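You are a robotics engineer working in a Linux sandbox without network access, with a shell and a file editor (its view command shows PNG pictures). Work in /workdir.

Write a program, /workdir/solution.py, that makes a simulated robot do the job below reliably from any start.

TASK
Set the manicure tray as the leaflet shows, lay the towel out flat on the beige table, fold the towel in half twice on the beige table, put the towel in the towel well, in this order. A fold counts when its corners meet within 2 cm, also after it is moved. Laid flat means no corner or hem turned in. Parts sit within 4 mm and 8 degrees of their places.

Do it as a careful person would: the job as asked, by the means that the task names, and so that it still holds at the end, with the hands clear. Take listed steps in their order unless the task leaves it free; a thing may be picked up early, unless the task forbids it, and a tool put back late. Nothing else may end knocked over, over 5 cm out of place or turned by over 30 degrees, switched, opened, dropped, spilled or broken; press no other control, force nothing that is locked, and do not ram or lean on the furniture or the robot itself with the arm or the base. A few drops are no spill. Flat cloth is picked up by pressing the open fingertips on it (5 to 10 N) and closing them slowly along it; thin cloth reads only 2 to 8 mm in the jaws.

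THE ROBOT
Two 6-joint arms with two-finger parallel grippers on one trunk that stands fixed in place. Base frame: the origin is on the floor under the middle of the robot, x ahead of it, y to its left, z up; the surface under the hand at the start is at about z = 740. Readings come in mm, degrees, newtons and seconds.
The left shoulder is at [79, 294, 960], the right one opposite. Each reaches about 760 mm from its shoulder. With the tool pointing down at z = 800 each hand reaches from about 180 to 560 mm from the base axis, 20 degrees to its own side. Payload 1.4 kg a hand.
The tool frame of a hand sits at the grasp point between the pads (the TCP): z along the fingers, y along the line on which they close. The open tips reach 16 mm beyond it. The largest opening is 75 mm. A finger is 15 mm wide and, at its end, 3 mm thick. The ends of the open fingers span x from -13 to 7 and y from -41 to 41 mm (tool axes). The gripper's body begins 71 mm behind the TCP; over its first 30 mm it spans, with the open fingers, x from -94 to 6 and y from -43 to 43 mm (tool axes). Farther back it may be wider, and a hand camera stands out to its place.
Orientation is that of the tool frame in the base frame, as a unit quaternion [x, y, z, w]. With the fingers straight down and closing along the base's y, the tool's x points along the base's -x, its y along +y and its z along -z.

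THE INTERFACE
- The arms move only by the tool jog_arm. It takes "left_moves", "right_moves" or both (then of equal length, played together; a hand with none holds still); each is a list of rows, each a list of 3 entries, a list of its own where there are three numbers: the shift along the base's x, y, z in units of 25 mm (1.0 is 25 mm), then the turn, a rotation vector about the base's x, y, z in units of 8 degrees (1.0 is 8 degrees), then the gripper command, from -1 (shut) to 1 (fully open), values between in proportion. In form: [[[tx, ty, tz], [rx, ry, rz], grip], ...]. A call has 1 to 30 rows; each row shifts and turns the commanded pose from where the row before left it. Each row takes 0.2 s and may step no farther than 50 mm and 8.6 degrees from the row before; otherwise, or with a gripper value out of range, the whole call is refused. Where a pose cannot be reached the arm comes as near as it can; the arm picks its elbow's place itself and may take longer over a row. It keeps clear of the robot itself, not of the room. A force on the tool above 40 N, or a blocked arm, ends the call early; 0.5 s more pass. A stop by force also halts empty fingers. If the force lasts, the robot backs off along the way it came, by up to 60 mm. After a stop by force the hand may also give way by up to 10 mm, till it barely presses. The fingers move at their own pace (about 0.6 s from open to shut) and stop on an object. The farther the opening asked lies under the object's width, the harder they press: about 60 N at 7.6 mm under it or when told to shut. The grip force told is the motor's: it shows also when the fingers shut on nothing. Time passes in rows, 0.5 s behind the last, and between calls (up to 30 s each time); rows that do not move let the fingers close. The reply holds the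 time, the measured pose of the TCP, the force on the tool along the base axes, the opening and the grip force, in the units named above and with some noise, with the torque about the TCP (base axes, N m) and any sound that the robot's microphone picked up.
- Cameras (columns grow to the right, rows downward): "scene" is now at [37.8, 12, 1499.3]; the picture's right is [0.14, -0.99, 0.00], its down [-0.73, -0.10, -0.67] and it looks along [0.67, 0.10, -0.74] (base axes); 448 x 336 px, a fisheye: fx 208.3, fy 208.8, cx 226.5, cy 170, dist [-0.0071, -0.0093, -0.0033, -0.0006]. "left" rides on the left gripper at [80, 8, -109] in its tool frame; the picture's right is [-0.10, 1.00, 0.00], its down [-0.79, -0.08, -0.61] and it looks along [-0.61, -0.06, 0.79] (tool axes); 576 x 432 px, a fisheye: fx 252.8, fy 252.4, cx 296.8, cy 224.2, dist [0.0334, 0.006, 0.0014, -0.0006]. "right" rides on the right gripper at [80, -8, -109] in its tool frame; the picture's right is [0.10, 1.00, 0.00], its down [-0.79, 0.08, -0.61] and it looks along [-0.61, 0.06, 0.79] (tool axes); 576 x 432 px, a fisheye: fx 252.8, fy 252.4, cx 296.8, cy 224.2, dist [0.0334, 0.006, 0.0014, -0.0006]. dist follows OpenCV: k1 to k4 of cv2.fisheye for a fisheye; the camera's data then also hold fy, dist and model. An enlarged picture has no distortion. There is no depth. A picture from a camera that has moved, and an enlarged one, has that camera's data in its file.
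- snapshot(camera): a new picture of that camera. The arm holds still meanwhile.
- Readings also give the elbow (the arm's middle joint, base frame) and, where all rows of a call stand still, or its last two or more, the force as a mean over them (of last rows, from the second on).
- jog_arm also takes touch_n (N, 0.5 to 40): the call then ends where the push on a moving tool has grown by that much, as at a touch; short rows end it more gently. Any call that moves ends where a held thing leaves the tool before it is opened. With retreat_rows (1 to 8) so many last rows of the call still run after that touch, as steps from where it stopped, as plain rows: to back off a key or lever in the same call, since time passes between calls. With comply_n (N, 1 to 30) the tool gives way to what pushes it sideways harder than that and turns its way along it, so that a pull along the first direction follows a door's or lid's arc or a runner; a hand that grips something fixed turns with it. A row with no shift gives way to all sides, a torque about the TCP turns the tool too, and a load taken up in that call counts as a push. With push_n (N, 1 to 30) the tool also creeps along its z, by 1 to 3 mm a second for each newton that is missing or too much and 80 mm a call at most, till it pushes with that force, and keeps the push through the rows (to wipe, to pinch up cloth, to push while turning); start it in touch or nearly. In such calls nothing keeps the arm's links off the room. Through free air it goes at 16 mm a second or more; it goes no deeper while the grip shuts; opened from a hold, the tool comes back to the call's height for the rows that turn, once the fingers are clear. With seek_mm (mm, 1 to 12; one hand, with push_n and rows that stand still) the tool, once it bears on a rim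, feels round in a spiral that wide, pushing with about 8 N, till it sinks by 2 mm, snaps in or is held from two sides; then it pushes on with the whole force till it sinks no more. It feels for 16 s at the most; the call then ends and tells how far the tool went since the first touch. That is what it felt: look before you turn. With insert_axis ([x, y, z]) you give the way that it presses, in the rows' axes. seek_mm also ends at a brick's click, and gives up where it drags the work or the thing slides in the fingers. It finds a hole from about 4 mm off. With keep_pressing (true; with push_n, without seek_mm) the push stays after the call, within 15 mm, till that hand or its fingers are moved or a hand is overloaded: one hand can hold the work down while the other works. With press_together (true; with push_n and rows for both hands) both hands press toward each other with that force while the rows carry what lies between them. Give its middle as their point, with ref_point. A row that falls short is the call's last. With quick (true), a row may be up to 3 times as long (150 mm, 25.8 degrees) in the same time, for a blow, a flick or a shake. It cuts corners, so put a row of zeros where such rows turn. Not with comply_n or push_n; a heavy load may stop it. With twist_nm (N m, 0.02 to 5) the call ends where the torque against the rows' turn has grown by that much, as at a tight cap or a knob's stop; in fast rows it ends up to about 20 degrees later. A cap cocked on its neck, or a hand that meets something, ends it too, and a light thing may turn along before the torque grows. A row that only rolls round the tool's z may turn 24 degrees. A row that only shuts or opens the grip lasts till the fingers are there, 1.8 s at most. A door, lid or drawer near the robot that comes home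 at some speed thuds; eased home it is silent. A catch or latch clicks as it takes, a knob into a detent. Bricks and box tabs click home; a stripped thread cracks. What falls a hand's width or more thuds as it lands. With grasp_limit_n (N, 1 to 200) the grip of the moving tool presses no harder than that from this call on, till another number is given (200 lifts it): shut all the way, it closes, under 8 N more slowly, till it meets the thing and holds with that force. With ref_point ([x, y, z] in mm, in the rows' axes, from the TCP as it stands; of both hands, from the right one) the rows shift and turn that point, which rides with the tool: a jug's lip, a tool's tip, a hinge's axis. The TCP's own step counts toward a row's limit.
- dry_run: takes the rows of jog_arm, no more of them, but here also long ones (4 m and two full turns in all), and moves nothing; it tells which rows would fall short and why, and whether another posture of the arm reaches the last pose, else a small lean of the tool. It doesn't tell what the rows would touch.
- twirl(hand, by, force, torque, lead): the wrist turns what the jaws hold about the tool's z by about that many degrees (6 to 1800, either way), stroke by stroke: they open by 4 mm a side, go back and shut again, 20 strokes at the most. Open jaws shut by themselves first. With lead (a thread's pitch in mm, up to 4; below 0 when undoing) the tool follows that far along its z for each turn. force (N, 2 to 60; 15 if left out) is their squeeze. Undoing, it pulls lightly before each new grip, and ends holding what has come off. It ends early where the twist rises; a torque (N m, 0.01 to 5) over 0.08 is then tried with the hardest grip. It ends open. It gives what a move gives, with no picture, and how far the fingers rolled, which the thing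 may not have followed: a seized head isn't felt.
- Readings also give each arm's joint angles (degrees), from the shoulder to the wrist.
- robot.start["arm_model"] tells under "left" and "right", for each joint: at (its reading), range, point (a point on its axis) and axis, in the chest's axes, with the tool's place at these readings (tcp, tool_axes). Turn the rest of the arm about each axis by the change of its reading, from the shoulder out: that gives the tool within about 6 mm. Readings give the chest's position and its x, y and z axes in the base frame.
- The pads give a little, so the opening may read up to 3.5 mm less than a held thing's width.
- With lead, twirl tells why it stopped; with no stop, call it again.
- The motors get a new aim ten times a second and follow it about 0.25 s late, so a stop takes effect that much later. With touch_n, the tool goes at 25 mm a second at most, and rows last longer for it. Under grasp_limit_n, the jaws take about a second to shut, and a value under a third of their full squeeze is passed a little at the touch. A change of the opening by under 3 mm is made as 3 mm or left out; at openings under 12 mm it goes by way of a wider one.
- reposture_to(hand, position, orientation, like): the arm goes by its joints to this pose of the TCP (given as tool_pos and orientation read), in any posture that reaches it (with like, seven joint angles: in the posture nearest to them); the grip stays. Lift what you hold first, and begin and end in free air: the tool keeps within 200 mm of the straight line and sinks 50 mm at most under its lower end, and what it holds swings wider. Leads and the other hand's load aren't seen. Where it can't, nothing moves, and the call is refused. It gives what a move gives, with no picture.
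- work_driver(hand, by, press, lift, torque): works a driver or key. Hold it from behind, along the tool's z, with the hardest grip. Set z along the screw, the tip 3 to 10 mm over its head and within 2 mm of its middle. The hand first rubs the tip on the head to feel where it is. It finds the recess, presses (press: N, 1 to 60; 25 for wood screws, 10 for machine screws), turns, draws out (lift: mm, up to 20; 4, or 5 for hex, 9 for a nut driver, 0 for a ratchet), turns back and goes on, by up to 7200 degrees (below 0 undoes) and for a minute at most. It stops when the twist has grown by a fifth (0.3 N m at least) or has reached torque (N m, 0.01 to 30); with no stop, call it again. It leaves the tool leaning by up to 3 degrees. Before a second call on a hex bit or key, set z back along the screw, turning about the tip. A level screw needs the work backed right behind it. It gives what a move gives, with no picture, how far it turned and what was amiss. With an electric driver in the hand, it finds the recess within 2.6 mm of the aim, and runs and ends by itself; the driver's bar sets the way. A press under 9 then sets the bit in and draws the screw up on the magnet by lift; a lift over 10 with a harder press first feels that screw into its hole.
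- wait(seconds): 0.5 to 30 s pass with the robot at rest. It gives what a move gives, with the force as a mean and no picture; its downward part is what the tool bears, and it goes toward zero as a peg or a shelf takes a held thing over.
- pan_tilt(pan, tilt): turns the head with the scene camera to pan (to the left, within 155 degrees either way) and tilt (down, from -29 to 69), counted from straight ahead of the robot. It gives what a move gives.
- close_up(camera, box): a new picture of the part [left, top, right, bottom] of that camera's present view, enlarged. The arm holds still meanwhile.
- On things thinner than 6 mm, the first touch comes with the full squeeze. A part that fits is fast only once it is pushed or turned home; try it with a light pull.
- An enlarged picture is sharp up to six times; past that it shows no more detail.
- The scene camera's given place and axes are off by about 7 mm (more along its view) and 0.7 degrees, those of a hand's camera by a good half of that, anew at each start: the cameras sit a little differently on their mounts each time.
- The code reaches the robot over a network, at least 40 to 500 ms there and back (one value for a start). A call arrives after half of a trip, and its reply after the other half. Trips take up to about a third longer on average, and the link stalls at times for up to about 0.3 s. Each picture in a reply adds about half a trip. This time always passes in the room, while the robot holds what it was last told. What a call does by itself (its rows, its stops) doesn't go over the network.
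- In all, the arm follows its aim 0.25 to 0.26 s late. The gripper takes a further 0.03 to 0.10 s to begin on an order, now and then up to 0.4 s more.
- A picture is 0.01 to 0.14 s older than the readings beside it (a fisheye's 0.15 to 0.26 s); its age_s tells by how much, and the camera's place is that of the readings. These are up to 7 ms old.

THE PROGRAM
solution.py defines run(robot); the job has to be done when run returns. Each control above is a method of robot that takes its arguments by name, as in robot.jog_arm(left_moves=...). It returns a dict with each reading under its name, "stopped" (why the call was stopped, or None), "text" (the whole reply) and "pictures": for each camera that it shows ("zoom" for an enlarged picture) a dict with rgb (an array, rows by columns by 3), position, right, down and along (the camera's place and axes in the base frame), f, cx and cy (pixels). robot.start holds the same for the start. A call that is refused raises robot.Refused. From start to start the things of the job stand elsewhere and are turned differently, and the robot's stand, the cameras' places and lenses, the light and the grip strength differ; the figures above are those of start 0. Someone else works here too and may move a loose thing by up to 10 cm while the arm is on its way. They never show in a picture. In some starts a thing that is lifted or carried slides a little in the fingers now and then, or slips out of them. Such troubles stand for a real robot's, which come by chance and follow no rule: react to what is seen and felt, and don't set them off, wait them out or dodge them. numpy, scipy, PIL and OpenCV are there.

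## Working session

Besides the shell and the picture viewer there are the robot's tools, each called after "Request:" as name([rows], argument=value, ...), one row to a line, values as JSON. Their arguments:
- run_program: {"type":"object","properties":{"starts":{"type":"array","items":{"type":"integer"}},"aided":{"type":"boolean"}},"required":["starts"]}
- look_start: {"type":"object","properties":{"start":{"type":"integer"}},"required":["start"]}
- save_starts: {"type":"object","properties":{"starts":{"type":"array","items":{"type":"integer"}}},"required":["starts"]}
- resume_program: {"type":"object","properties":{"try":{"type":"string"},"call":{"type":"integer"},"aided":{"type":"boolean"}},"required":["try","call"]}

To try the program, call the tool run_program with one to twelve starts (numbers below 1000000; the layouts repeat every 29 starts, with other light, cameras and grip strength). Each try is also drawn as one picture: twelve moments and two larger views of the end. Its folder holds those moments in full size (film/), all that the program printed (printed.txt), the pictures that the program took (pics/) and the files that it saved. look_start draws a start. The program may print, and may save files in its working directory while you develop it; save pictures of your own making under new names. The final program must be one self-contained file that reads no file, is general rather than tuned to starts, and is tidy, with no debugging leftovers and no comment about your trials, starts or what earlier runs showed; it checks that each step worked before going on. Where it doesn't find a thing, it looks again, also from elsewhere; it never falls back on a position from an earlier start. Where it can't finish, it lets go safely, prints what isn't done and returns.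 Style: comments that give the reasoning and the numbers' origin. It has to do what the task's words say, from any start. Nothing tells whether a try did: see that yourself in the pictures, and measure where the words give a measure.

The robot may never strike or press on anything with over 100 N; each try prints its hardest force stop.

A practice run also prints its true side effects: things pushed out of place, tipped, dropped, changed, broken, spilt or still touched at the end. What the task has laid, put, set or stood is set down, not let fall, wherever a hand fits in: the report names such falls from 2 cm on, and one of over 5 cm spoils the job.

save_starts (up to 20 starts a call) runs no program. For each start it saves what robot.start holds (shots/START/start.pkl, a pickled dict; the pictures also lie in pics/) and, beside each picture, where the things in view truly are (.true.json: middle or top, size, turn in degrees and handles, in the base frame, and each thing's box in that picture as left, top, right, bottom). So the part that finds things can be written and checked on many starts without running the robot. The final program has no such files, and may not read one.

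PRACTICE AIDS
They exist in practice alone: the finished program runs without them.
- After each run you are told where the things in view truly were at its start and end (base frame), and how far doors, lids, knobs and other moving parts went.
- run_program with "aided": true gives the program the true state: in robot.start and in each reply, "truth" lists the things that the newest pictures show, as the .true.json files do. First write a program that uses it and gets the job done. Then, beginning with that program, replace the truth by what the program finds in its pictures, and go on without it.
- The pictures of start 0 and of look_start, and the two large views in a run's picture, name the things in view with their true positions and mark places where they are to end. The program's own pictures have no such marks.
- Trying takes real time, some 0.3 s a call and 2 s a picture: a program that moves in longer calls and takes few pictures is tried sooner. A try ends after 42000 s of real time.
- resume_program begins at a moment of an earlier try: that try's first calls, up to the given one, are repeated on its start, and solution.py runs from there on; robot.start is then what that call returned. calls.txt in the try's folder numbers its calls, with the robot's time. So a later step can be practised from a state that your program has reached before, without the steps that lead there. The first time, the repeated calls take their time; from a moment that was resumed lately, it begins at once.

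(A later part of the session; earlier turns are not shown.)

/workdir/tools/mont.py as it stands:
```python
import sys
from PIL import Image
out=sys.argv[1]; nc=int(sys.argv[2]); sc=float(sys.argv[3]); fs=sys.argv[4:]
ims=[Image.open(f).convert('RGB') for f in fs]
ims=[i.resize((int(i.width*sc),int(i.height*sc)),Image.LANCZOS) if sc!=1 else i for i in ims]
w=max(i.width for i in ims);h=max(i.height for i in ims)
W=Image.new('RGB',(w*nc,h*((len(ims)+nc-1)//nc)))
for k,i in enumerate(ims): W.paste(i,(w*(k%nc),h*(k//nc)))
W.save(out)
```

```bash
cd /workdir && python tools/mont.py v/m.png 4 1.0 runs/078_start10/t05.png runs/078_start10/t06.png runs/078_start18/t05.png runs/078_start18/t06.png runs/078_start1/t05.png runs/078_start1/t06.png runs/078_start25/t04.png runs/078_start25/t05.png runs/078_start5/t04.png runs/078_start5/t05.png runs/078_start5/t06.png runs/078_start5/t08.png; for s in 1 2 13 18 27 25 5 9; do echo "### $s"; grep -E 'judge|GAPS|  let|L 4.7|L 2 ' runs/078_start$s/log.txt | head -13 | cut -c1-200; done
```

```text
### 1
 pinch left [490.1 225.9] L 2 op 58.0 cost 21 yaw 1 tilt 10 -> 4.2
  let ['r miss [2, 1, -2] slant 1 yaw 0', 'l miss [2, -3, -1] slant 1 yaw 0'] [[301, 119], [303, 351]] [[303, 365, 776], [301, 109, 774], [602, 110, 750], [601, 366, 749]]
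  let ['r miss [4, 2, 4] slant 11 yaw 0', 'l miss [1, -1, -3] slant 10 yaw -1'] [[355, 154], [340, 384]] [[336, 402, 780], [356, 145, 772], [321, 132, 743], [304, 388, 743]]
   GAPS [253. 267.  11.  14. 242. 256.] [[11, 266], [0, 14], [0, 0], [7, 256]] [753 750 743 743]
  judge fold 1 -0.3 aim 11.0 True
 pinch left [383.  180.6] L 2 op 58.0 cost 0 yaw 5 tilt 0 -> 7.3
  let ['l miss [1, 1, 0] slant 0 yaw -0'] [[372, 348]] [[305, 389, 753], [310, 354, 813], [333, 304, 784], [302, 379, 743]]
   GAPS [ 1.  8. 10.  9. 11.  3.] [[2, 10], [3, 11], [2, 2], [0, 0]] [749 760 765 743]
  judge fold 2 14.3 aim 11.0 True
 pinch left [358.7 332.1] L 4.7 op 73.0 cost 4 yaw -87 tilt 0 -> 14.1
  let ['l miss [-1, 2, 0] slant 0 yaw -1'] [[315, -80]] [[284, -107, 795], [262, -80, 825], [275, -55, 831], [285, -107, 778]]
   GAPS [ 5.  6. 11. 11. 16.  8.] [[-9, 7], [-14, 7], [-3, 7], [0, 0]] [755 765 771 749]
  judge fold 2 11.1 aim 11.0 True
### 2
 pinch left [377.5 204.1] L 2 op 58.0 cost 34 yaw 12 tilt 20 -> 4.4
  let ['r miss [5, 7, 4] slant 9 yaw 3', 'l miss [-4, -4, -5] slant 23 yaw 4'] [[292, 129], [292, 356]] [[288, 372, 778], [282, 117, 779], [590, 124, 747], [585, 380, 748]]
  let ['r miss [6, 0, 4] slant 7 yaw -2', 'l miss [0, -2, -2] slant 10 yaw -0'] [[391, 155], [383, 382]] [[383, 391, 775], [390, 144, 775], [354, 132, 743], [342, 388, 743]]
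   GAPS [250. 262.  11.  12. 245. 257.] [[11, 262], [-3, 12], [0, 0], [1, 257]] [752 750 743 743]
  judge fold 1 -1.9 aim 11.0 True
 pinch left [419.7 177.3] L 2 op 58.0 cost 0 yaw 3 tilt 0 -> 8.3
  let ['l miss [-1, -1, 0] slant 1 yaw -0'] [[413, 342]] [[350, 386, 752], [345, 357, 811], [362, 305, 785], [340, 380, 743]]
   GAPS [ 5. 14.  9. 16.  7. 10.] [[7, 5], [2, 7], [4, -9], [0, 0]] [749 759 768 743]
  judge fold 2 17.0 aim 11.0 True
 pinch left [398.7 328.1] L 4.7 op 73.0 cost 14 yaw -270 tilt 30 -> 10.7
  let ['l miss [1, 2, 1] slant 1 yaw 1'] [[420, -141]] [[436, -189, 809], [422, -187, 834], [416, -173, 835], [447, -182, 788]]
   GAPS [ 5. 19. 11. 19.  9. 10.] [[-6, -9], [-1, -9], [-1, 10], [0, 0]] [754 765 773 749]
  judge fold 2 17.6 aim 11.0 True
### 13
 pinch left [517.4 255.9] L 2 op 58.0 cost 23 yaw 32 tilt 10 -> 3.0
  let ['r miss [5, 6, 5] slant 12 yaw 1', 'l miss [-2, -1, -2] slant 20 yaw 0'] [[352, 120], [353, 349]] [[348, 369, 782], [351, 113, 776], [606, 95, 743], [642, 348, 746]]
  let ['r miss [3, 1, 3] slant 1 yaw -1', 'l miss [2, -1, -2] slant 10 yaw -0'] [[379, 138], [365, 366]] [[363, 383, 779], [380, 130, 774], [346, 115, 743], [325, 368, 743]]
   GAPS [250. 267.  14.  19. 237. 254.] [[-1, 267], [-9, 17], [0, 0], [-6, 254]] [751 747 743 743]
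  judge fold 1 0.3 aim 11.0 True
 pinch left [408.5 161.3] L 2 op 58.0 cost 1 yaw 5 tilt 0 -> 8.0
  let ['l miss [-1, -4, 0] slant 11 yaw 0'] [[394, 328]] [[329, 375, 751], [322, 329, 808], [343, 293, 783], [324, 362, 743]]
   GAPS [14. 14. 14. 12.  9.  2.] [[5, 13], [-8, 6], [2, -1], [0, 0]] [749 760 766 743]
  judge fold 2 11.0 aim 11.0 True
 pinch left [383.1 312.9] L 4.7 op 73.0 cost 15 yaw -266 tilt 30 -> 13.7
  let ['l miss [-1, 4, 0] slant 1 yaw 1'] [[511, -18]] [[532, -74, 808], [535, -57, 816], [506, -60, 832], [542, -61, 783]]
   GAPS [17. 18.  6. 11. 14. 12.] [[-2, -6], [14, 0], [8, 9], [0, 0]] [755 759 770 749]
  judge fold 2 13.1 aim 11.0 True
### 18
 pinch left [495.7 150.9] L 2 op 58.0 cost 19 yaw -6 tilt 10 -> 3.6
  let ['r miss [2, 2, -2] slant 10 yaw 0', 'l miss [-1, -2, -3] slant 9 yaw -0'] [[303, 73], [303, 303]] [[321, 318, 777], [318, 63, 777], [605, 44, 750], [621, 300, 743]]
  let ['r miss [3, -1, -2] slant 0 yaw -0', 'l miss [-4, -2, -2] slant 9 yaw -0'] [[359, 109], [339, 337]] [[357, 346, 778], [375, 96, 777], [338, 84, 743], [321, 341, 746]]
   GAPS [252. 263.   6.  12. 246. 257.] [[10, 263], [-4, 12], [0, 0], [8, 257]] [753 750 743 744]
  judge fold 1 -2.9 aim 11.0 True
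 pinch left [386.3 134.6] L 2 op 58.0 cost 0 yaw 6 tilt 0 -> 8.8
  let ['l miss [0, 0, 0] slant 1 yaw -0'] [[373, 299]] [[320, 340, 753], [324, 300, 818], [342, 255, 788], [319, 334, 744]]
   GAPS [ 4. 12.  6. 14.  9.  6.] [[1, 6], [-2, 8], [-1, -6], [0, 0]] [748 761 766 743]
  judge fold 2 15.1 aim 11.0 True
 pinch left [360.1 282.2] L 4.7 op 73.0 cost 17 yaw -86 tilt 20 -> 12.8
  let ['l miss [0, 2, 2] slant 0 yaw -2'] [[384, -133]] [[338, -146, 788], [340, -153, 793], [351, -115, 833], [345, -151, 775]]
   GAPS [16. 22.  9. 16. 19. 17.] [[-9, -1], [-9, -17], [7, -16], [0, 0]] [754 761 769 749]
  judge fold 2 17.4 aim 11.0 True
### 27
 pinch left [529.3 325.6] L 2 op 58.0 cost 0 yaw 53 tilt 0 -> 4.2
  let ['r miss [3, 0, 4] slant 1 yaw 0', 'l miss [-2, -6, -4] slant 9 yaw -1'] [[258, 292], [299, 519]] [[586, 479, 743], [533, 229, 744], [259, 288, 776], [287, 543, 774]]
  let ['r miss [3, -2, -4] slant 10 yaw -4', 'l miss [0, -3, -3] slant 10 yaw -0'] [[342, 289], [342, 518]] [[300, 523, 745], [307, 267, 743], [343, 279, 776], [336, 535, 778]]
   GAPS [256. 240.  13.  16. 268. 252.] [[0, 0], [-4, -256], [-5, -240], [4, 12]] [743 743 749 746]
  judge fold 1 3.9 aim 11.0 True
 pinch left [373.4 311.9] L 2 op 58.0 cost 30 yaw -8 tilt 30 -> 7.2
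  let ['l miss [-2, -4, -2] slant 10 yaw 6'] [[368, 481]] [[298, 513, 743], [329, 445, 783], [303, 484, 810], [303, 525, 746]]
   GAPS [16. 19. 13.  9.  6.  7.] [[0, 0], [10, 12], [4, 19], [4, 12]] [743 764 756 745]
  judge fold 2 15.1 aim 11.0 True
 pinch left [355.4 471.8] L 4.7 op 73.0 cost 9 yaw 90 tilt 20 -> 13.7
  let ['l miss [-4, 1, 1] slant 1 yaw 1'] [[510, 122]] [[511, 81, 778], [499, 82, 831], [504, 65, 826], [526, 77, 799]]
   GAPS [ 9. 20. 14. 13.  7.  6.] [[0, 0], [-7, -5], [-7, -18], [-6, -12]] [749 769 762 751]
  judge fold 2 14.9 aim 11.0 True
### 25
 pinch left [535.6 271.8] L 2 op 58.0 cost 24 yaw 20 tilt 0 -> 4.6
  let ['r miss [3, 1, -2] slant 1 yaw 0', 'l miss [-2, -2, -1] slant 1 yaw -0'] [[334, 172], [353, 404]] [[348, 421, 775], [333, 162, 779], [608, 124, 749], [644, 378, 746]]
  let ['r miss [4, 2, 4] slant 1 yaw -0', 'l miss [-1, -1, -1] slant 10 yaw -0'] [[376, 175], [359, 403]] [[356, 420, 781], [375, 165, 778], [336, 152, 743], [323, 407, 743]]
   GAPS [253. 264.   8.  11. 245. 256.] [[6, 264], [-1, 11], [0, 0], [6, 256]] [750 749 743 743]
  judge fold 1 -2.6 aim 11.0 True
 pinch left [401.3 199. ] L 2 op 58.0 cost 50 yaw -6 tilt 49 -> 6.2
  let ['l miss [-3, 0, -1] slant 6 yaw -3'] [[392, 365]] [[321, 409, 750], [343, 345, 802], [350, 345, 790], [322, 399, 743]]
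   GAPS [26. 21.  9. 17. 33. 24.] [[-2, 9], [12, 30], [19, 15], [0, 0]] [749 762 766 743]
  judge fold 2 27.2 aim 11.0 False
  let ['r miss [3, 2, -2] slant 1 yaw 0', 'l miss [1, -3, 0] slant 0 yaw -0'] [[334, 172], [354, 404]] [[352, 419, 776], [332, 163, 783], [612, 129, 743], [646, 386, 743]]
### 5
 pinch left [488.8 176.8] L 2 op 58.0 cost 25 yaw 12 tilt 10 -> 3.4
  let ['r miss [1, 5, 1] slant 1 yaw -0', 'l miss [2, -3, -4] slant 1 yaw 0'] [[313, 130], [313, 358]] [[306, 376, 771], [309, 120, 778], [609, 115, 752], [612, 372, 743]]
  let ['r miss [1, 1, -2] slant 0 yaw 0', 'l miss [3, -2, -6] slant 1 yaw 0'] [[422, 112], [504, 327]] [[499, 353, 777], [420, 113, 777], [385, 125, 743], [475, 367, 745]]
   GAPS [251. 253.   5.   3. 255. 258.] [[-6, 253], [1, 3], [0, 0], [-5, 258]] [750 749 743 744]
  judge fold 1 -8.6 aim 11.0 False
 pinch left [512.2 335.8] L 2 op 59.0 cost 23 yaw 59 tilt 38 -> 4.6
 pinch right [432.2 130.9] L 2 op 59.0 cost 18 yaw 69 tilt 38 -> 5.9
  let ['r miss [2, 0, 0] slant 0 yaw -0', 'l miss [2, -2, -2] slant 1 yaw 0'] [[312, 128], [314, 358]] [[309, 361, 770], [298, 116, 774], [611, 112, 746], [609, 370, 743]]
  let ['r miss [8, -2, 2] slant 2 yaw -0', 'l miss [0, -3, -3] slant 0 yaw -1'] [[411, 99], [482, 315]] [[482, 324, 772], [404, 89, 776], [366, 117, 743], [466, 355, 744]]
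   GAPS [248. 235.  25.  18. 270. 258.] [[-2, 235], [13, -12], [0, 0], [8, 258]] [746 767 743 744]
  judge fold 1 -1.3 aim 15.3 True
 pinch left [511.6 289. ] L 2 op 58.0 cost 0 yaw -23 tilt 0 -> 7.8
  let ['l miss [-1, -2, 2] slant 1 yaw 0'] [[450, 138]] [[368, 149, 792], [371, 104, 751], [366, 122, 743], [418, 188, 782]]
### 9
 pinch left [469.1 257.7] L 2 op 58.0 cost 27 yaw 46 tilt 20 -> 6.2
  let ['r miss [3, 2, 4] slant 1 yaw -1', 'l miss [1, -2, -1] slant 1 yaw 0'] [[324, 161], [324, 391]] [[319, 412, 775], [325, 153, 775], [608, 142, 746], [622, 400, 746]]
  let ['r miss [2, 23, 22] slant 5 yaw 1', 'l miss [-5, -2, -7] slant 10 yaw -0'] [[364, 195], [359, 408]] [[358, 424, 774], [369, 190, 793], [329, 158, 743], [324, 415, 744]]
   GAPS [247. 250.   9.   6. 256. 259.] [[-4, 250], [-5, 3], [0, 0], [-2, 259]] [750 746 743 744]
  judge fold 1 -13.8 aim 11.0 False
 pinch left [361.9 390.1] L 2 op 59.0 cost 13 yaw -77 tilt 20 -> 6.6
 pinch right [372.2 170.3] L 2 op 59.0 cost 18 yaw -267 tilt 38 -> 4.3
  let ['r miss [4, 5, 4] slant 2 yaw 0', 'l miss [0, -1, -3] slant 0 yaw 0'] [[321, 163], [325, 388]] [[322, 404, 775], [317, 150, 776], [612, 142, 745], [614, 399, 744]]
  let ['r miss [4, 0, 4] slant 1 yaw -0', 'l miss [-4, -2, -3] slant 10 yaw -1'] [[355, 187], [351, 416]] [[349, 432, 776], [356, 177, 777], [320, 161, 743], [311, 420, 744]]
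   GAPS [252. 271.  15.  21. 238. 258.] [[2, 271], [-7, 19], [0, 0], [-4, 258]] [752 748 743 743]
  judge fold 1 4.5 aim 16.0 True
 pinch left [386.3 206.3] L 2 op 58.0 cost 0 yaw 3 tilt 0 -> 5.5
  let ['l miss [0, -3, 1] slant 11 yaw -0'] [[380, 377]] [[315, 424, 752], [323, 397, 812], [339, 390, 805], [308, 413, 743]]
```

View /workdir/v/m.png

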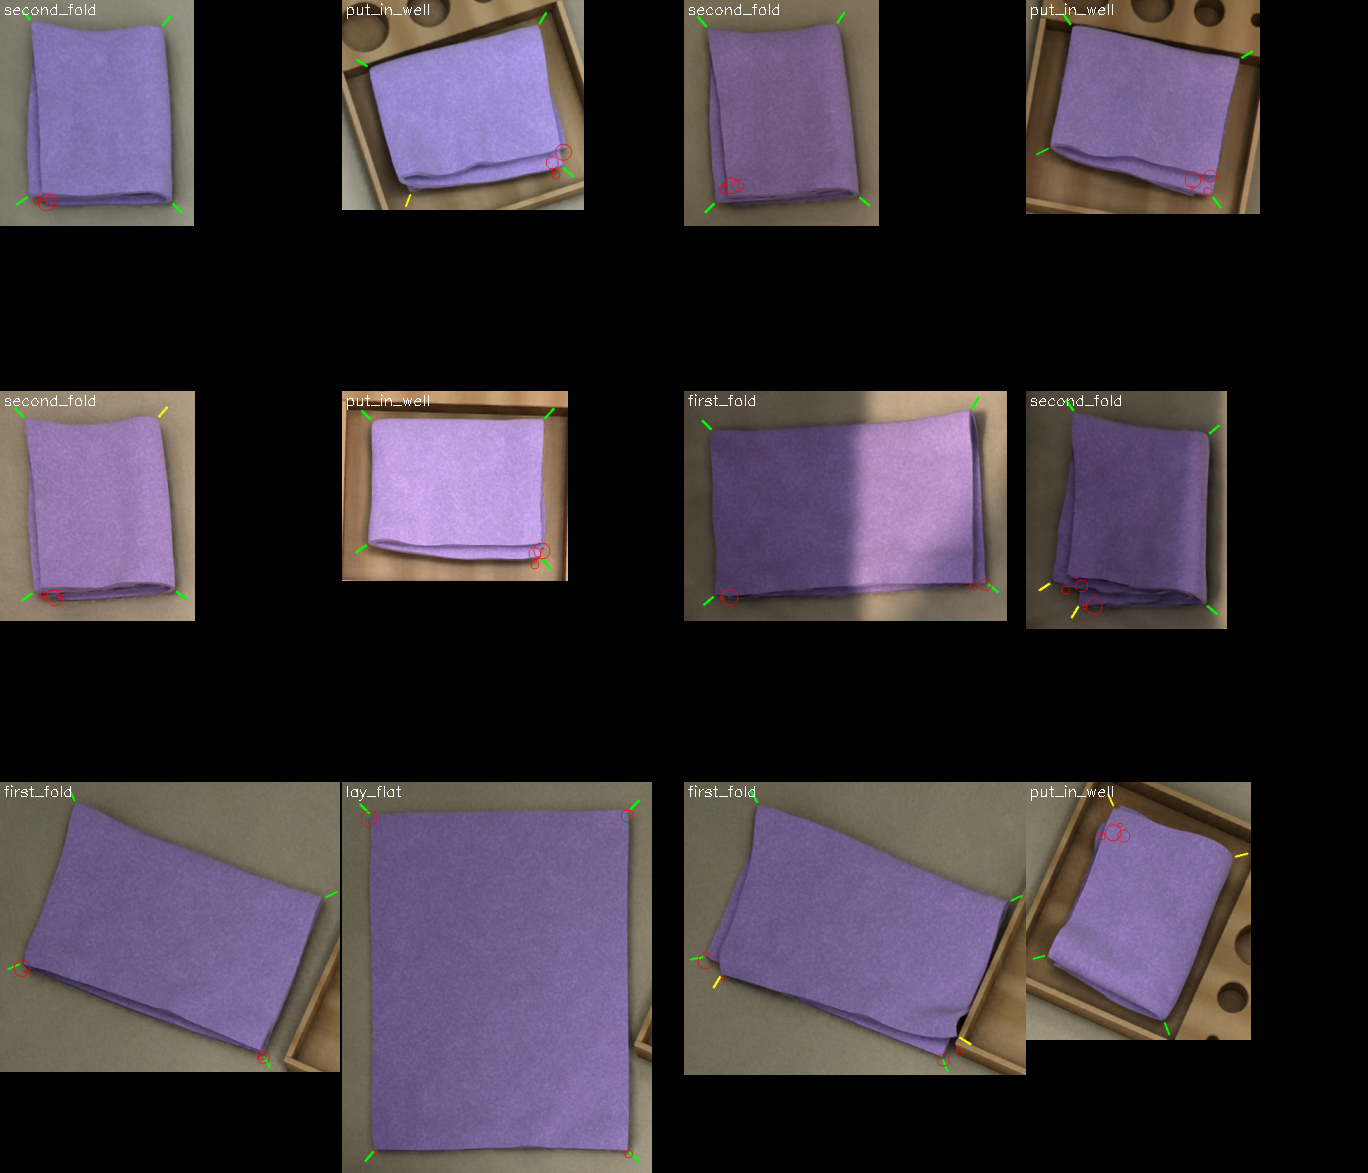

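```bash
cd /workdir && cat lib35.py | cut -c1-260; cat exp35.py exp36.py exp37.py 2>/dev/null | cut -c1-400; grep -h '^VAR' runs/07[2-6]_*/log.txt | awk '{print $2,$3}' | sort | uniq -c
```

```text
RAISE=[0.0]
_pose=Pinch.pose
def _pose2(s,w):
    p,R=_pose(s,w); return p+s.__dict__.setdefault('up',RAISE[0])*UP,R
Pinch.pose=_pose2
def side_cam(T,xy):
    a=T.right; best=None
    for d in (230,270,320):
        for z in (800,840,880,920):
            for off in (0,-25,25,-45):
                h=a.heading(xy)+off; p=at(xy-d*rz(h)[:2,0],z); q=a.inverse(p,tool_R(h,75))
                if a.margin(q)>3 and T.rig.room.gaps(a,[q],10.,ORDER)[0]>15: return T.rig.room.travel(a,q,10.,skip=ORDER)
def sidepic(T,xy,tag,z=790):
    a=T.right; v=a.look(); s=125
    im=a.look_closely(v,at(xy,z)+np.array([[s,0,0],[-s,0,0],[0,s,0],[0,-s,0]]),0).rgb
    im=cv2.resize(im[::-1,::-1] if v.R[2,1]>0 else im,(440,440*im.shape[0]//im.shape[1]),interpolation=cv2.INTER_AREA); cv2.putText(im,tag,(3,14),0,.5,(255,255,255),1)
    _n[0]+=1; cv2.imwrite('s%02d.png'%_n[0],im[...,::-1])
def state(robot,T,o,order=None):
    c=corners(robot,T.rig); mid,sz,turn=cv2.minAreaRect(o.points.astype(np.float32)); u=rz(turn)[:2,0]; v=left_of(u)
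    if sz[0]<sz[1]: u,v=v,u
    r=np.array(mid)-c[:,:2].mean(0); A=np.c_[u*np.sign(r@u),-v*np.sign(r@v)]
    order=np.argsort(c[:,2]) if order is None else order
    return order,(c[order[1:]]-c[order[0]])[:,:2]@A,spatial.distance.pdist(c[:,:2]).max(),np.array(mid),A.T,np.sort(sz)[::-1]
def grab(T,xy,way,opening,layers,up,limit=200,force=None):
    H=T.hands; a=T.left; RAISE[0]=up
    try: p=H.pinches(a,xy,way,opening,layers,10)[0]
    finally: RAISE[0]=0.
    T.rig.room.travel(a,a.inverse(*p.hover()),p.opening); H.held[a]=p
    P,R=p.pose(p.opening); a.through([(P+22*UP,R)],step=12.); a.settle(P+22*UP,R,mm=1.5,tries=2)
    way=a.commands(a.solve(line([a.pose(),(P,R)],4.0))); push=a.pressing([0,0,-(force or 8)])
    widths=list(np.arange(p.opening-4,4,-4.0))+[0.0]*3
    closing=a.commands(a.solve([p.pose(mm) for mm in widths]),a.inverse(P,R))
    drive({a:(way+[way[-1]+push*k for k in (.5,1,1)]+[q+push for q in closing],[grip_for(mm) for mm in [p.opening]*(3+len(way))+widths])},grasp_limit_n=limit)
    return p
def unpinch(T,xy,way,up,force,opening=75.):
    H=T.hands; a=T.left; p=H.held[a]; R=p.turned(way); P=at(xy,TABLE_Z+up)-R@[p.edge,0,TIP]
    down=a.commands(a.solve(line([a.pose(),(P,R)],6.0))); push=a.pressing([0,0,-force]); ws=list(np.arange(a.opening+2,opening,4.))+[opening]*3
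    drive({a:(down+[down[-1]+push*k for k in [.5,1]+[1]*len(ws)],[a.grip]*(len(down)+2)+[grip_for(w) for w in ws])},grasp_limit_n=200)
    z=a.pose()[0][2]-TIP-TABLE_Z; H.held.pop(a); a.through([(P+15*UP,R),(P+60*UP,R)],step=10.); return z
def mid(T,S,pic,axis=0,off=(0,0),up=14.,force=4.,limit=200,press=8.,turn=0,trail=(0,0),hang=100):
    _,_,_,m,A,(L,W)=S; H=T.hands; a=T.left; xy=m+np.array(off)@A; way=A[axis]
    grab(T,xy,way,75.,0,11.,limit,press); w=a.opening; pic('pinched %.1f'%w)
    goal=T.spot+np.array(off)@A
    t=np.array(trail)@A
    H.carry({a:[at(xy+8*t,TABLE_Z+50),at(xy+.5*hang*t,TABLE_Z+hang+15),at(goal+1.3*hang*t,TABLE_Z+hang+50)]},14,{a:way},2); pic('lifted %.1f'%a.opening,850)
    H.carry({a:[at(goal+1.05*hang*t,TABLE_Z+hang+5),at(goal+.5*hang*t,TABLE_Z+.55*hang+10),at(goal+8*t,TABLE_Z+26)]},12,{a:way},2); pic('down')
    z=unpinch(T,goal,way,up,force); return 'w %.1f z %.0f'%(w,z)
def hem(T,S,pic,D=58.,side=0.,limit=200,drop=36.,turn=0):
    _,_,_,m,A,(L,W)=S; H=T.hands; a=T.left; ah=A[0]; hold=L/2-D; hang=L-D; xy=m-hold*ah+side*A[1]
    grab(T,xy,ah,D+15,4.7,0.,limit); w=a.opening; pic('pinched %.1f'%w); g=T.spot-hold*ah+side*A[1]
    H.carry({a:[at(xy+10*ah,TABLE_Z+50),at(xy+.6*hang*ah,TABLE_Z+hang+15),at(g+200*ah,TABLE_Z+hang+50)]},14,{a:ah},2); pic('lifted',850)
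    H.carry({a:[at(g+130*ah,TABLE_Z+125),at(g+55*ah,TABLE_Z+72),at(g,TABLE_Z+drop)]},12,{a:ah},2); pic('down')
    H.let_go({a:-ah}); return 'w %.1f'%w
def series(robot,T,variants,pics):
    o=T.look(); S=state(robot,T,o); T.spot=S[3]; print('START',S[1].round().astype(int).tolist(),'%.0f'%S[2],S[5].round())
    for name,f,k in variants:
        def pic(tag,z=790):
            if pics:
                sidepic(T,T.hands.holding(T.left)[:2] if T.hands.held else T.spot,name+' '+tag,z); c=corners(robot,T.rig)[S[0]]
                print('   ',tag,np.c_[(c-c[0])[1:,:2]@S[4].T,(c-c[0])[1:,2]].round().astype(int).tolist())
        if pics: side_cam(T,S[3])
        try: note=f(T,S,pic,**k); pic('after')
        except Trouble as e: note='TROUBLE %s'%str(e)[:80]; T.put_down()
        T.last=name; o=T.look(); N=state(robot,T,o,S[0])
        print('VAR',name,'delta',(N[1]-S[1]).round().astype(int).tolist(),'gap %.0f -> %.0f'%(S[2],N[2]),N[5].round(),'top',robot.truth['towel']['top_z'],'miss',(N[3]-T.spot).round(),note,'t %d'%robot.t); S=N
        if S[2]>45: break
def run(robot):
    robot=Counted(robot); rig=restore(robot); T=Towel(rig); T.site=T.choose_site(); tell_stops(rig)
    try: series(robot,T,[('H',hem,{}),('Mn',mid,dict(off=(-38,0),trail=(1,0),hang=110)),('Mf',mid,dict(off=(30,0),trail=(-1,0),hang=110))],True)
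    except Exception:
        import traceback; print('EXC',traceback.format_exc()[-900:])
_choose=Folding.choose
def _choose2(F,*a):
    r=_choose(F,*a); F.towel.last=r[0].__name__
    if F.folds==2: raise KeyError
    return r
Folding.choose=_choose2
def run(robot):
    robot=Counted(robot); rig=load_cal(robot); tell_stops(rig); S=fake_set(rig,robot)
    V=[('Pp',move,dict(pin=True)),('Sp',move,dict(pin=False)),('Pd',move,dict(pin=True,drop=34)),('Sd',move,dict(pin=False,drop=34))]
    k=int(robot.start['left_tool_pos'][0]*10)%4; V=(V*3)[k:k+6]
    try:
        S.make_room(); F=Folding(S); T=F.towel; F.follow_tray(); spy(robot,T,False); F.is_true=lambda o: True; capped(T,8)
        try: F.finish()
        except KeyError: shuttle(robot,F,V)
    except (Trouble,SystemError) as e: print('TROUBLE',e)
    except Exception:
        import traceback; print('EXC',traceback.format_exc()[-900:])
_choose3=Folding.choose
def _choose4(F,*a):
    r=_choose3(F,*a); F.towel.last=r[0].__name__
    if F.folds==2: raise KeyError
    return r
Folding.choose=_choose4
def run(robot):
    robot=Counted(robot); rig=load_cal(robot); tell_stops(rig); S=fake_set(rig,robot)
    V=[('H0',hem,dict()),('H20',hem,dict(side=20)),('H38',hem,dict(side=38))]
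    k=int(robot.start['left_tool_pos'][0]*10)%3; V=(V*3)[k:k+4]
    try:
        S.make_room(); F=Folding(S); T=F.towel; F.follow_tray(); spy(robot,T,False); F.is_true=lambda o: True; look=T.look; capped(T,9)
        try: F.finish()
        except KeyError:
            T.look=lambda z=CLOTH_Z-1: look(z); series(robot,T,V,False)
            o=T.look(); S=state(robot,T,o); F.put_in_well(o); T.last='put_in_well'; N=state(robot,T,T.look(TABLE_Z+9),S[0])
            print('VAR W delta',(N[1]-S[1]).round().astype(int).tolist(),'gap %.0f -> %.0f'%(S[2],N[2]),N[5].round(),'miss',((N[3]-F.well)@N[4].T).round(),'t %d'%robot.t)
    except (Trouble,SystemError) as e: print('TROUBLE',e)
    except Exception:
        import traceback; print('EXC',traceback.format_exc()[-900:])
      1 H delta
     14 H0 delta
     17 H20 delta
     13 H38 delta
      1 Ma delta
      1 Mf delta
      1 Mn delta
      1 Pp in
      1 Sp out
      8 W delta
```

```bash
cd /workdir && grep -h '^VAR' runs/07[2-6]_*/log.txt | sort -s -k2,3 | sed 's/, /,/g' | cut -c5-118
```

```text
H delta [[1,-2],[1,-1],[-2,-4]] gap 12 -> 13 [181. 142.] top 775.0 miss [-4.  5.] w 13.7 t 448
H0 delta [[0,0],[-1,2],[-2,-1]] gap 18 -> 19 [190. 139.] top 771.0 miss [-4.  1.] w 14.5 t 423
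H0 delta [[1,2],[2,2],[1,3]] gap 23 -> 26 [193. 147.] top 771.0 miss [4. 1.] w 13.4 t 472
H0 delta [[2,-1],[6,3],[13,3]] gap 24 -> 30 [188. 147.] top 788.0 miss [11. -1.] w 14.0 t 431
H0 delta [[2,-3],[-1,-3],[-4,-5]] gap 31 -> 28 [197. 142.] top 778.0 miss [ 1. 12.] w 12.0 t 559
H0 delta [[2,-2],[7,3],[8,1]] gap 14 -> 16 [187. 135.] top 776.0 miss [ 7. -2.] w 14.1 t 467
H0 delta [[-1,-2],[-4,-6],[0,-6]] gap 21 -> 16 [181. 143.] top 773.0 miss [3. 1.] w 15.6 t 373
H0 delta [[0,0],[0,0],[-3,-1]] gap 18 -> 17 [183. 140.] top 771.0 miss [-3.  3.] w 13.7 t 494
H0 delta [[-4,-2],[16,8],[13,5]] gap 16 -> 29 [201. 145.] top 772.0 miss [-9. -2.] w 12.9 t 506
H0 delta [[1,-1],[3,2],[2,0]] gap 19 -> 19 [201. 136.] top 779.0 miss [-8.  4.] w 12.9 t 564
H0 delta [[-1,-3],[7,3],[6,-1]] gap 19 -> 25 [198. 149.] top 768.0 miss [1. 4.] w 12.8 t 433
H0 delta [[1,-1],[-6,0],[-9,-2]] gap 25 -> 23 [181. 146.] top 770.0 miss [8. 4.] w 12.8 t 808
H0 delta [[6,-1],[0,0],[1,-2]] gap 13 -> 15 [186. 145.] top 775.0 miss [6. 0.] w 11.4 t 342
H0 delta [[-3,-1],[-2,-3],[-2,-2]] gap 22 -> 21 [198. 139.] top 771.0 miss [2. 6.] w 12.1 t 460
H0 delta [[-4,-4],[-5,-4],[-1,-5]] gap 16 -> 17 [177. 140.] top 774.0 miss [-12.  -1.] w 12.9 t 483
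H20 delta [[1,-2],[1,-4],[2,-7]] gap 11 -> 15 [182. 142.] top 773.0 miss [5. 6.] w 15.8 t 340
H20 delta [[1,0],[4,-4],[5,-3]] gap 19 -> 23 [193. 138.] top 770.0 miss [-1. 15.] w 13.9 t 459
H20 delta [[1,1],[0,1],[6,-2]] gap 20 -> 21 [189. 145.] top 771.0 miss [2. 1.] w 11.2 t 396
H20 delta [[-3,1],[0,1],[-1,0]] gap 26 -> 27 [192. 147.] top 768.0 miss [10.  8.] w 12.3 t 510
H20 delta [[0,2],[2,3],[1,1]] gap 30 -> 31 [194. 147.] top 785.0 miss [ 6. -0.] w 14.4 t 474
H20 delta [[2,-3],[14,-1],[15,-4]] gap 16 -> 31 [197. 139.] top 775.0 miss [-4. 14.] w 12.9 t 509
H20 delta [[1,0],[1,-3],[2,-3]] gap 16 -> 17 [180. 144.] top 774.0 miss [6. 3.] w 13.3 t 414
H20 delta [[2,0],[3,-2],[3,-5]] gap 13 -> 13 [191. 145.] top 771.0 miss [4. 4.] w 12.9 t 424
H20 delta [[2,-1],[1,-5],[1,-7]] gap 29 -> 26 [199. 141.] top 770.0 miss [11. 18.] w 12.2 t 547
H20 delta [[0,-1],[3,4],[4,2]] gap 16 -> 16 [191. 143.] top 780.0 miss [10. 10.] w 12.2 t 479
H20 delta [[-2,-4],[18,1],[11,-1]] gap 19 -> 29 [202. 141.] top 769.0 miss [-1. 11.] w 12.9 t 605
H20 delta [[1,3],[1,-1],[2,-1]] gap 18 -> 17 [185. 146.] top 774.0 miss [7. 1.] w 14.0 t 355
H20 delta [[-2,-2],[15,1],[10,0]] gap 25 -> 36 [202. 146.] top 772.0 miss [ 3. 17.] w 14.0 t 473
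H20 delta [[-3,-4],[1,-2],[-3,3]] gap 28 -> 22 [183. 141.] top 771.0 miss [ 6. -1.] w 12.8 t 721
H20 delta [[0,2],[4,4],[1,0]] gap 23 -> 25 [184. 146.] top 770.0 miss [ 8. -3.] w 12.1 t 852
H20 delta [[-2,2],[8,3],[6,0]] gap 15 -> 18 [192. 146.] top 776.0 miss [2. 0.] w 13.2 t 381
H20 delta [[4,0],[0,-5],[2,-5]] gap 17 -> 21 [180. 139.] top 774.0 miss [ 5. 15.] w 12.9 t 528
H38 delta [[0,-1],[5,0],[5,-3]] gap 15 -> 18 [189. 138.] top 771.0 miss [ 3. 13.] w 13.2 t 385
H38 delta [[-1,5],[-1,3],[-2,2]] gap 21 -> 23 [189. 147.] top 769.0 miss [11.  2.] w 12.5 t 434
H38 delta [[-1,1],[-2,0],[-1,1]] gap 31 -> 31 [196. 144.] top 777.0 miss [15.  7.] w 11.2 t 520
H38 delta [[-3,-6],[-2,-6],[2,-7]] gap 14 -> 14 [178. 135.] top 776.0 miss [ 2. 16.] w 11.4 t 427
H38 delta [[-2,3],[6,3],[8,-3]] gap 31 -> 39 [203. 142.] top 773.0 miss [-1. 20.] w 12.2 t 551
H38 delta [[-3,-2],[3,-4],[3,-5]] gap 17 -> 18 [180. 142.] top 774.0 miss [ 5. 15.] w 13.7 t 454
H38 delta [[-2,3],[-1,0],[1,0]] gap 13 -> 16 [191. 144.] top 770.0 miss [ 7. 11.] w 12.2 t 465
H38 delta [[0,1],[-1,0],[0,-3]] gap 16 -> 19 [195. 137.] top 778.0 miss [ 6. 14.] w 15.6 t 524
H38 delta [[0,4],[6,1],[5,0]] gap 17 -> 19 [190. 147.] top 771.0 miss [-1.  4.] w 13.8 t 395
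H38 delta [[2,5],[4,4],[2,1]] gap 22 -> 25 [183. 144.] top 772.0 miss [12. -7.] w 12.5 t 764
H38 delta [[-2,-2],[5,1],[5,-3]] gap 18 -> 22 [196. 143.] top 771.0 miss [ 6. 19.] w 13.6 t 419
H38 delta [[3,1],[-1,0],[0,-3]] gap 12 -> 16 [177. 142.] top 773.0 miss [ 3. 12.] w 14.8 t 442
H38 delta [[0,1],[-2,-2],[-3,-5]] gap 21 -> 28 [180. 141.] top 773.0 miss [ 3. 12.] w 13.3 t 573
Ma delta [[-64,17],[-62,18],[-61,22]] gap 12 -> 69 [177. 141.] top 780.0 miss [5. 7.] w 14.8 z 15 t 462
Mf delta [[13,10],[39,3],[45,6]] gap 41 -> 25 [181. 142.] top 778.0 miss [-3. -6.] w 16.8 z 13 t 630
Mn delta [[-6,2],[-38,0],[-39,3]] gap 13 -> 41 [173. 144.] top 776.0 miss [-3. -0.] w 16.4 z 13 t 540
Pp in delta [[2,10],[3,11],[-4,9]] gap 12 -> 22 [171. 139.] top 793.0 miss [-16. -11.] TROUBLE a pose on the way i
Sp out delta [[1,8],[2,14],[2,14]] gap 22 -> 32 [170. 145.] top 782.0 miss [-11.  -4.] w 15.2 13.3 pitch 0 cost 5 
W delta [[5,2],[5,8],[5,8]] gap 27 -> 36 [179. 151.] miss [ 4. -1.] t 558
W delta [[1,0],[-2,-4],[4,-1]] gap 28 -> 31 [190. 138.] miss [8. 2.] t 612
W delta [[3,-1],[1,1],[-3,1]] gap 17 -> 16 [176. 139.] miss [-3. -8.] t 545
W delta [[-1,1],[-4,1],[-3,-3]] gap 26 -> 24 [196. 142.] miss [12. -9.] t 611
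W delta [[-61,60],[-119,62],[-120,65]] gap 29 -> 117 [178. 154.] miss [-9. -1.] t 662
W delta [[3,1],[-2,2],[-3,1]] gap 36 -> 36 [187. 149.] miss [-6. -7.] t 521
W delta [[-2,2],[-18,-5],[-16,-4]] gap 25 -> 33 [176. 144.] miss [8. 8.] t 918
W delta [[3,1],[3,4],[2,4]] gap 21 -> 21 [177. 143.] miss [ -1. -11.] t 504
```

```bash
cd /workdir && ls -d runs/07[2-4]*; ls runs/07[2-4]*/s*.png; grep -h -E '^    |^VAR|START' runs/072*/log.txt | cut -c1-150; python tools/mont.py v/m.png 4 1.0 $(ls runs/072*/s*.png | head -4)
```

```text
runs/072_start9
runs/073_start9
runs/074_start9
runs/072_start9/s01.png
runs/072_start9/s02.png
runs/072_start9/s03.png
runs/072_start9/s04.png
runs/073_start9/s01.png
runs/073_start9/s02.png
runs/073_start9/s03.png
runs/073_start9/s04.png
runs/073_start9/s05.png
runs/073_start9/s06.png
runs/073_start9/s07.png
runs/073_start9/s08.png
runs/073_start9/s09.png
runs/073_start9/s10.png
runs/073_start9/s11.png
runs/073_start9/s12.png
START [[6, 11], [-2, 7], [5, 1]] 12 [179. 142.]
    pinched 14.8 [[4, 12, 5], [2, 7, 22], [14, -4, 30]]
    lifted 13.7 [[-21, 20, 34], [-36, 13, 39], [-40, 2, 57]]
    down [[-55, 20, 1], [-61, 18, 8], [-50, 12, 14]]
    after [[-59, 26, 0], [-65, 24, 7], [-56, 21, 17]]
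VAR Ma delta [[-64, 17], [-62, 18], [-61, 22]] gap 12 -> 69 [177. 141.] top 780.0 miss [5. 7.] w 14.8 z 15 t 462
```

View /workdir/v/m.png

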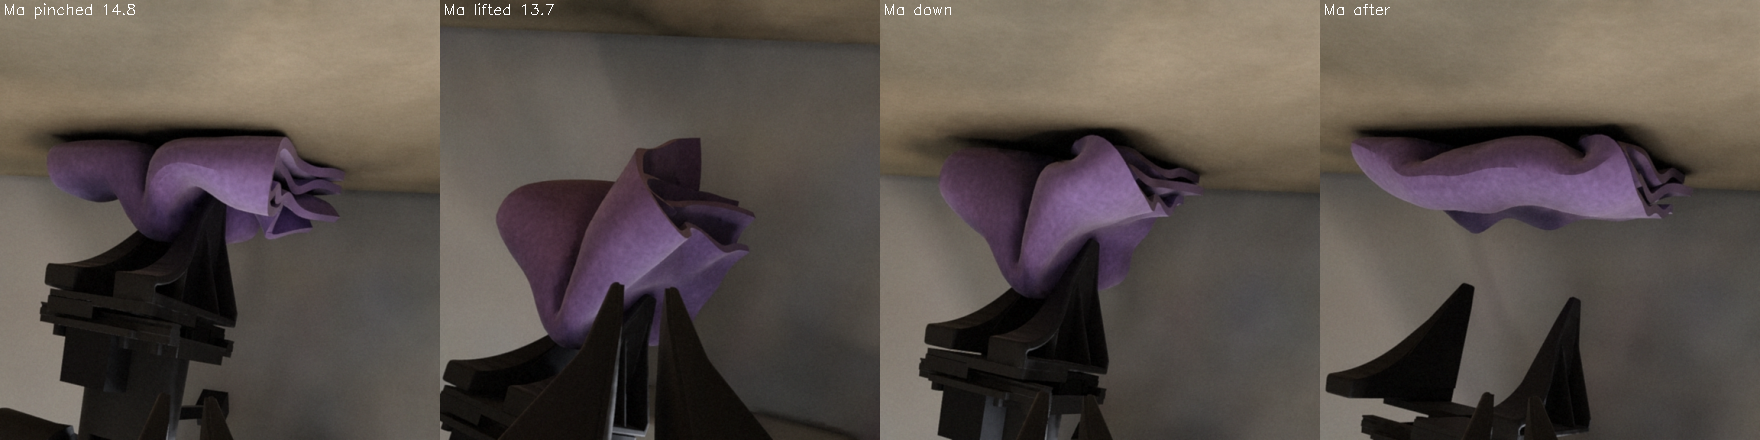

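```bash
cd /workdir && grep -h -E '^    |^VAR|START' runs/073*/log.txt | head -6 | cut -c1-150; python - <<'E'
import cv2,numpy as np
ims=[cv2.imread('runs/073_start9/s0%d.png'%k)[::-1,::-1] for k in (1,2,3,4)]
cv2.imwrite('v/m.png',np.hstack([cv2.resize(i,(440,440)) for i in ims]))
E
sed -n 1,287p src/e_arm.py | grep -nE "def |^class |^[A-Z_]+ =" ; grep -n "def restore" -A22 tools/*.py | head -60
```

```text
START [[6, 11], [-2, 7], [5, 1]] 12 [179. 142.]
    pinched 13.7 [[-2, 22, 29], [7, 21, 51], [20, 18, 53]]
    lifted [[5, 16, 37], [13, 9, 54], [37, 6, 58]]
    down [[11, 15, 34], [31, 7, 53], [41, 7, 50]]
    after [[6, 10, 5], [-2, 6, 17], [4, -3, 21]]
VAR H delta [[1, -2], [1, -1], [-2, -4]] gap 12 -> 13 [181. 142.] top 775.0 miss [-4.  5.] w 13.7 t 448
3:class Trouble(Exception):
7:class NoWay(Trouble):
11:def between(a, b, t):
16:def pose_gap(a, b):
21:def line(poses, step, turn=6.0):
31:def grip_for(opening):
35:def friction(q):
46:STIFFNESS = np.array([80.0, 80.0, 80.0, 10.0, 10.0, 10.0])      # each joint gives way like a spring, N m per radian
47:EMPTY = 1.5                                     # jaws that read less than this hold nothing
48:TIP = 16.0                                      # the fingertips' reach beyond the TCP
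52:CORRECTION_START = np.r_[np.zeros(6), -0.16, -0.08, -0.03, -0.02, -0.12, -0.08,
54:CORRECTION_SPREAD = np.r_[[3.0] * 6, [0.06] * 6, [0.3] * 6, [5.0] * 3, [0.4] * 2, [3.5] * 3, [0.35] * 3]
57:def corrected_joints(q, lean, fix):
66:def footing(hand, fix):
72:def drive(plans, **options):
101:def allowed(ways):
113:def jog_rows(pose, steps):
121:class Arm:
124:    def __init__(self, robot, hand):
136:    def set_fix(self, fix):
139:    def _read_pose(self, reply):
143:    def read(self, reply):
151:    def resume(self, reply):
163:    def lean(self):
167:    def joints(self):
170:    def forward(self, q):
174:    def inverse(self, p, axes):
177:    def pose(self):
180:    def heading(self, p):
183:    def camera_in_tool(self, fix=None):
187:    def to_reading(self, q_true, lean=0.0):
190:    def margin(self, q):
194:    def commands(self, joints, start=None):
204:    def play(self, joints, opening=None, still=1, **options):
209:    def solve(self, poses):
215:    def through(self, poses, step=25.0, turn=6.0, opening=None, still=1, **options):
219:    def curve(self, corners, step=35.0, start=None):
229:    def swing(self, corners, opening=None, step=35.0):
232:    def settle(self, p, R, mm=0.8, tries=5):
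248:    def pressing(self, force):
256:    def jaws(self, opening, rows=2, **options):
263:    def _placed(self, pic):
270:    def look(self):
274:    def look_closely(self, view, points, border=12):
280:def box_around(view, points, border, least):
tools/dev.py:50:def restore(robot):
tools/dev.py-51-    import zlib
tools/dev.py-52-    n, o = pickle.loads(zlib.decompress(base64.b64decode(STATE)))
tools/dev.py-53-    robot.n = n
tools/dev.py-54-    o = unflat(o, robot, {}); rig = getattr(o, 'rig', o); a, b = rig.arms.values(); a.other, b.other = b, a
tools/dev.py-55-    for x in (a, b):
tools/dev.py-56-        if not hasattr(x, 'reply'): x.read(robot.wait(seconds=0.5))
tools/dev.py-57-    return o
tools/dev.py-58-_log = open('log.txt', 'w')
tools/dev.py-59-_print = print
tools/dev.py-60-def print(*a, **k):
tools/dev.py-61-    _print(*a, **k, file=_log); _log.flush()
```

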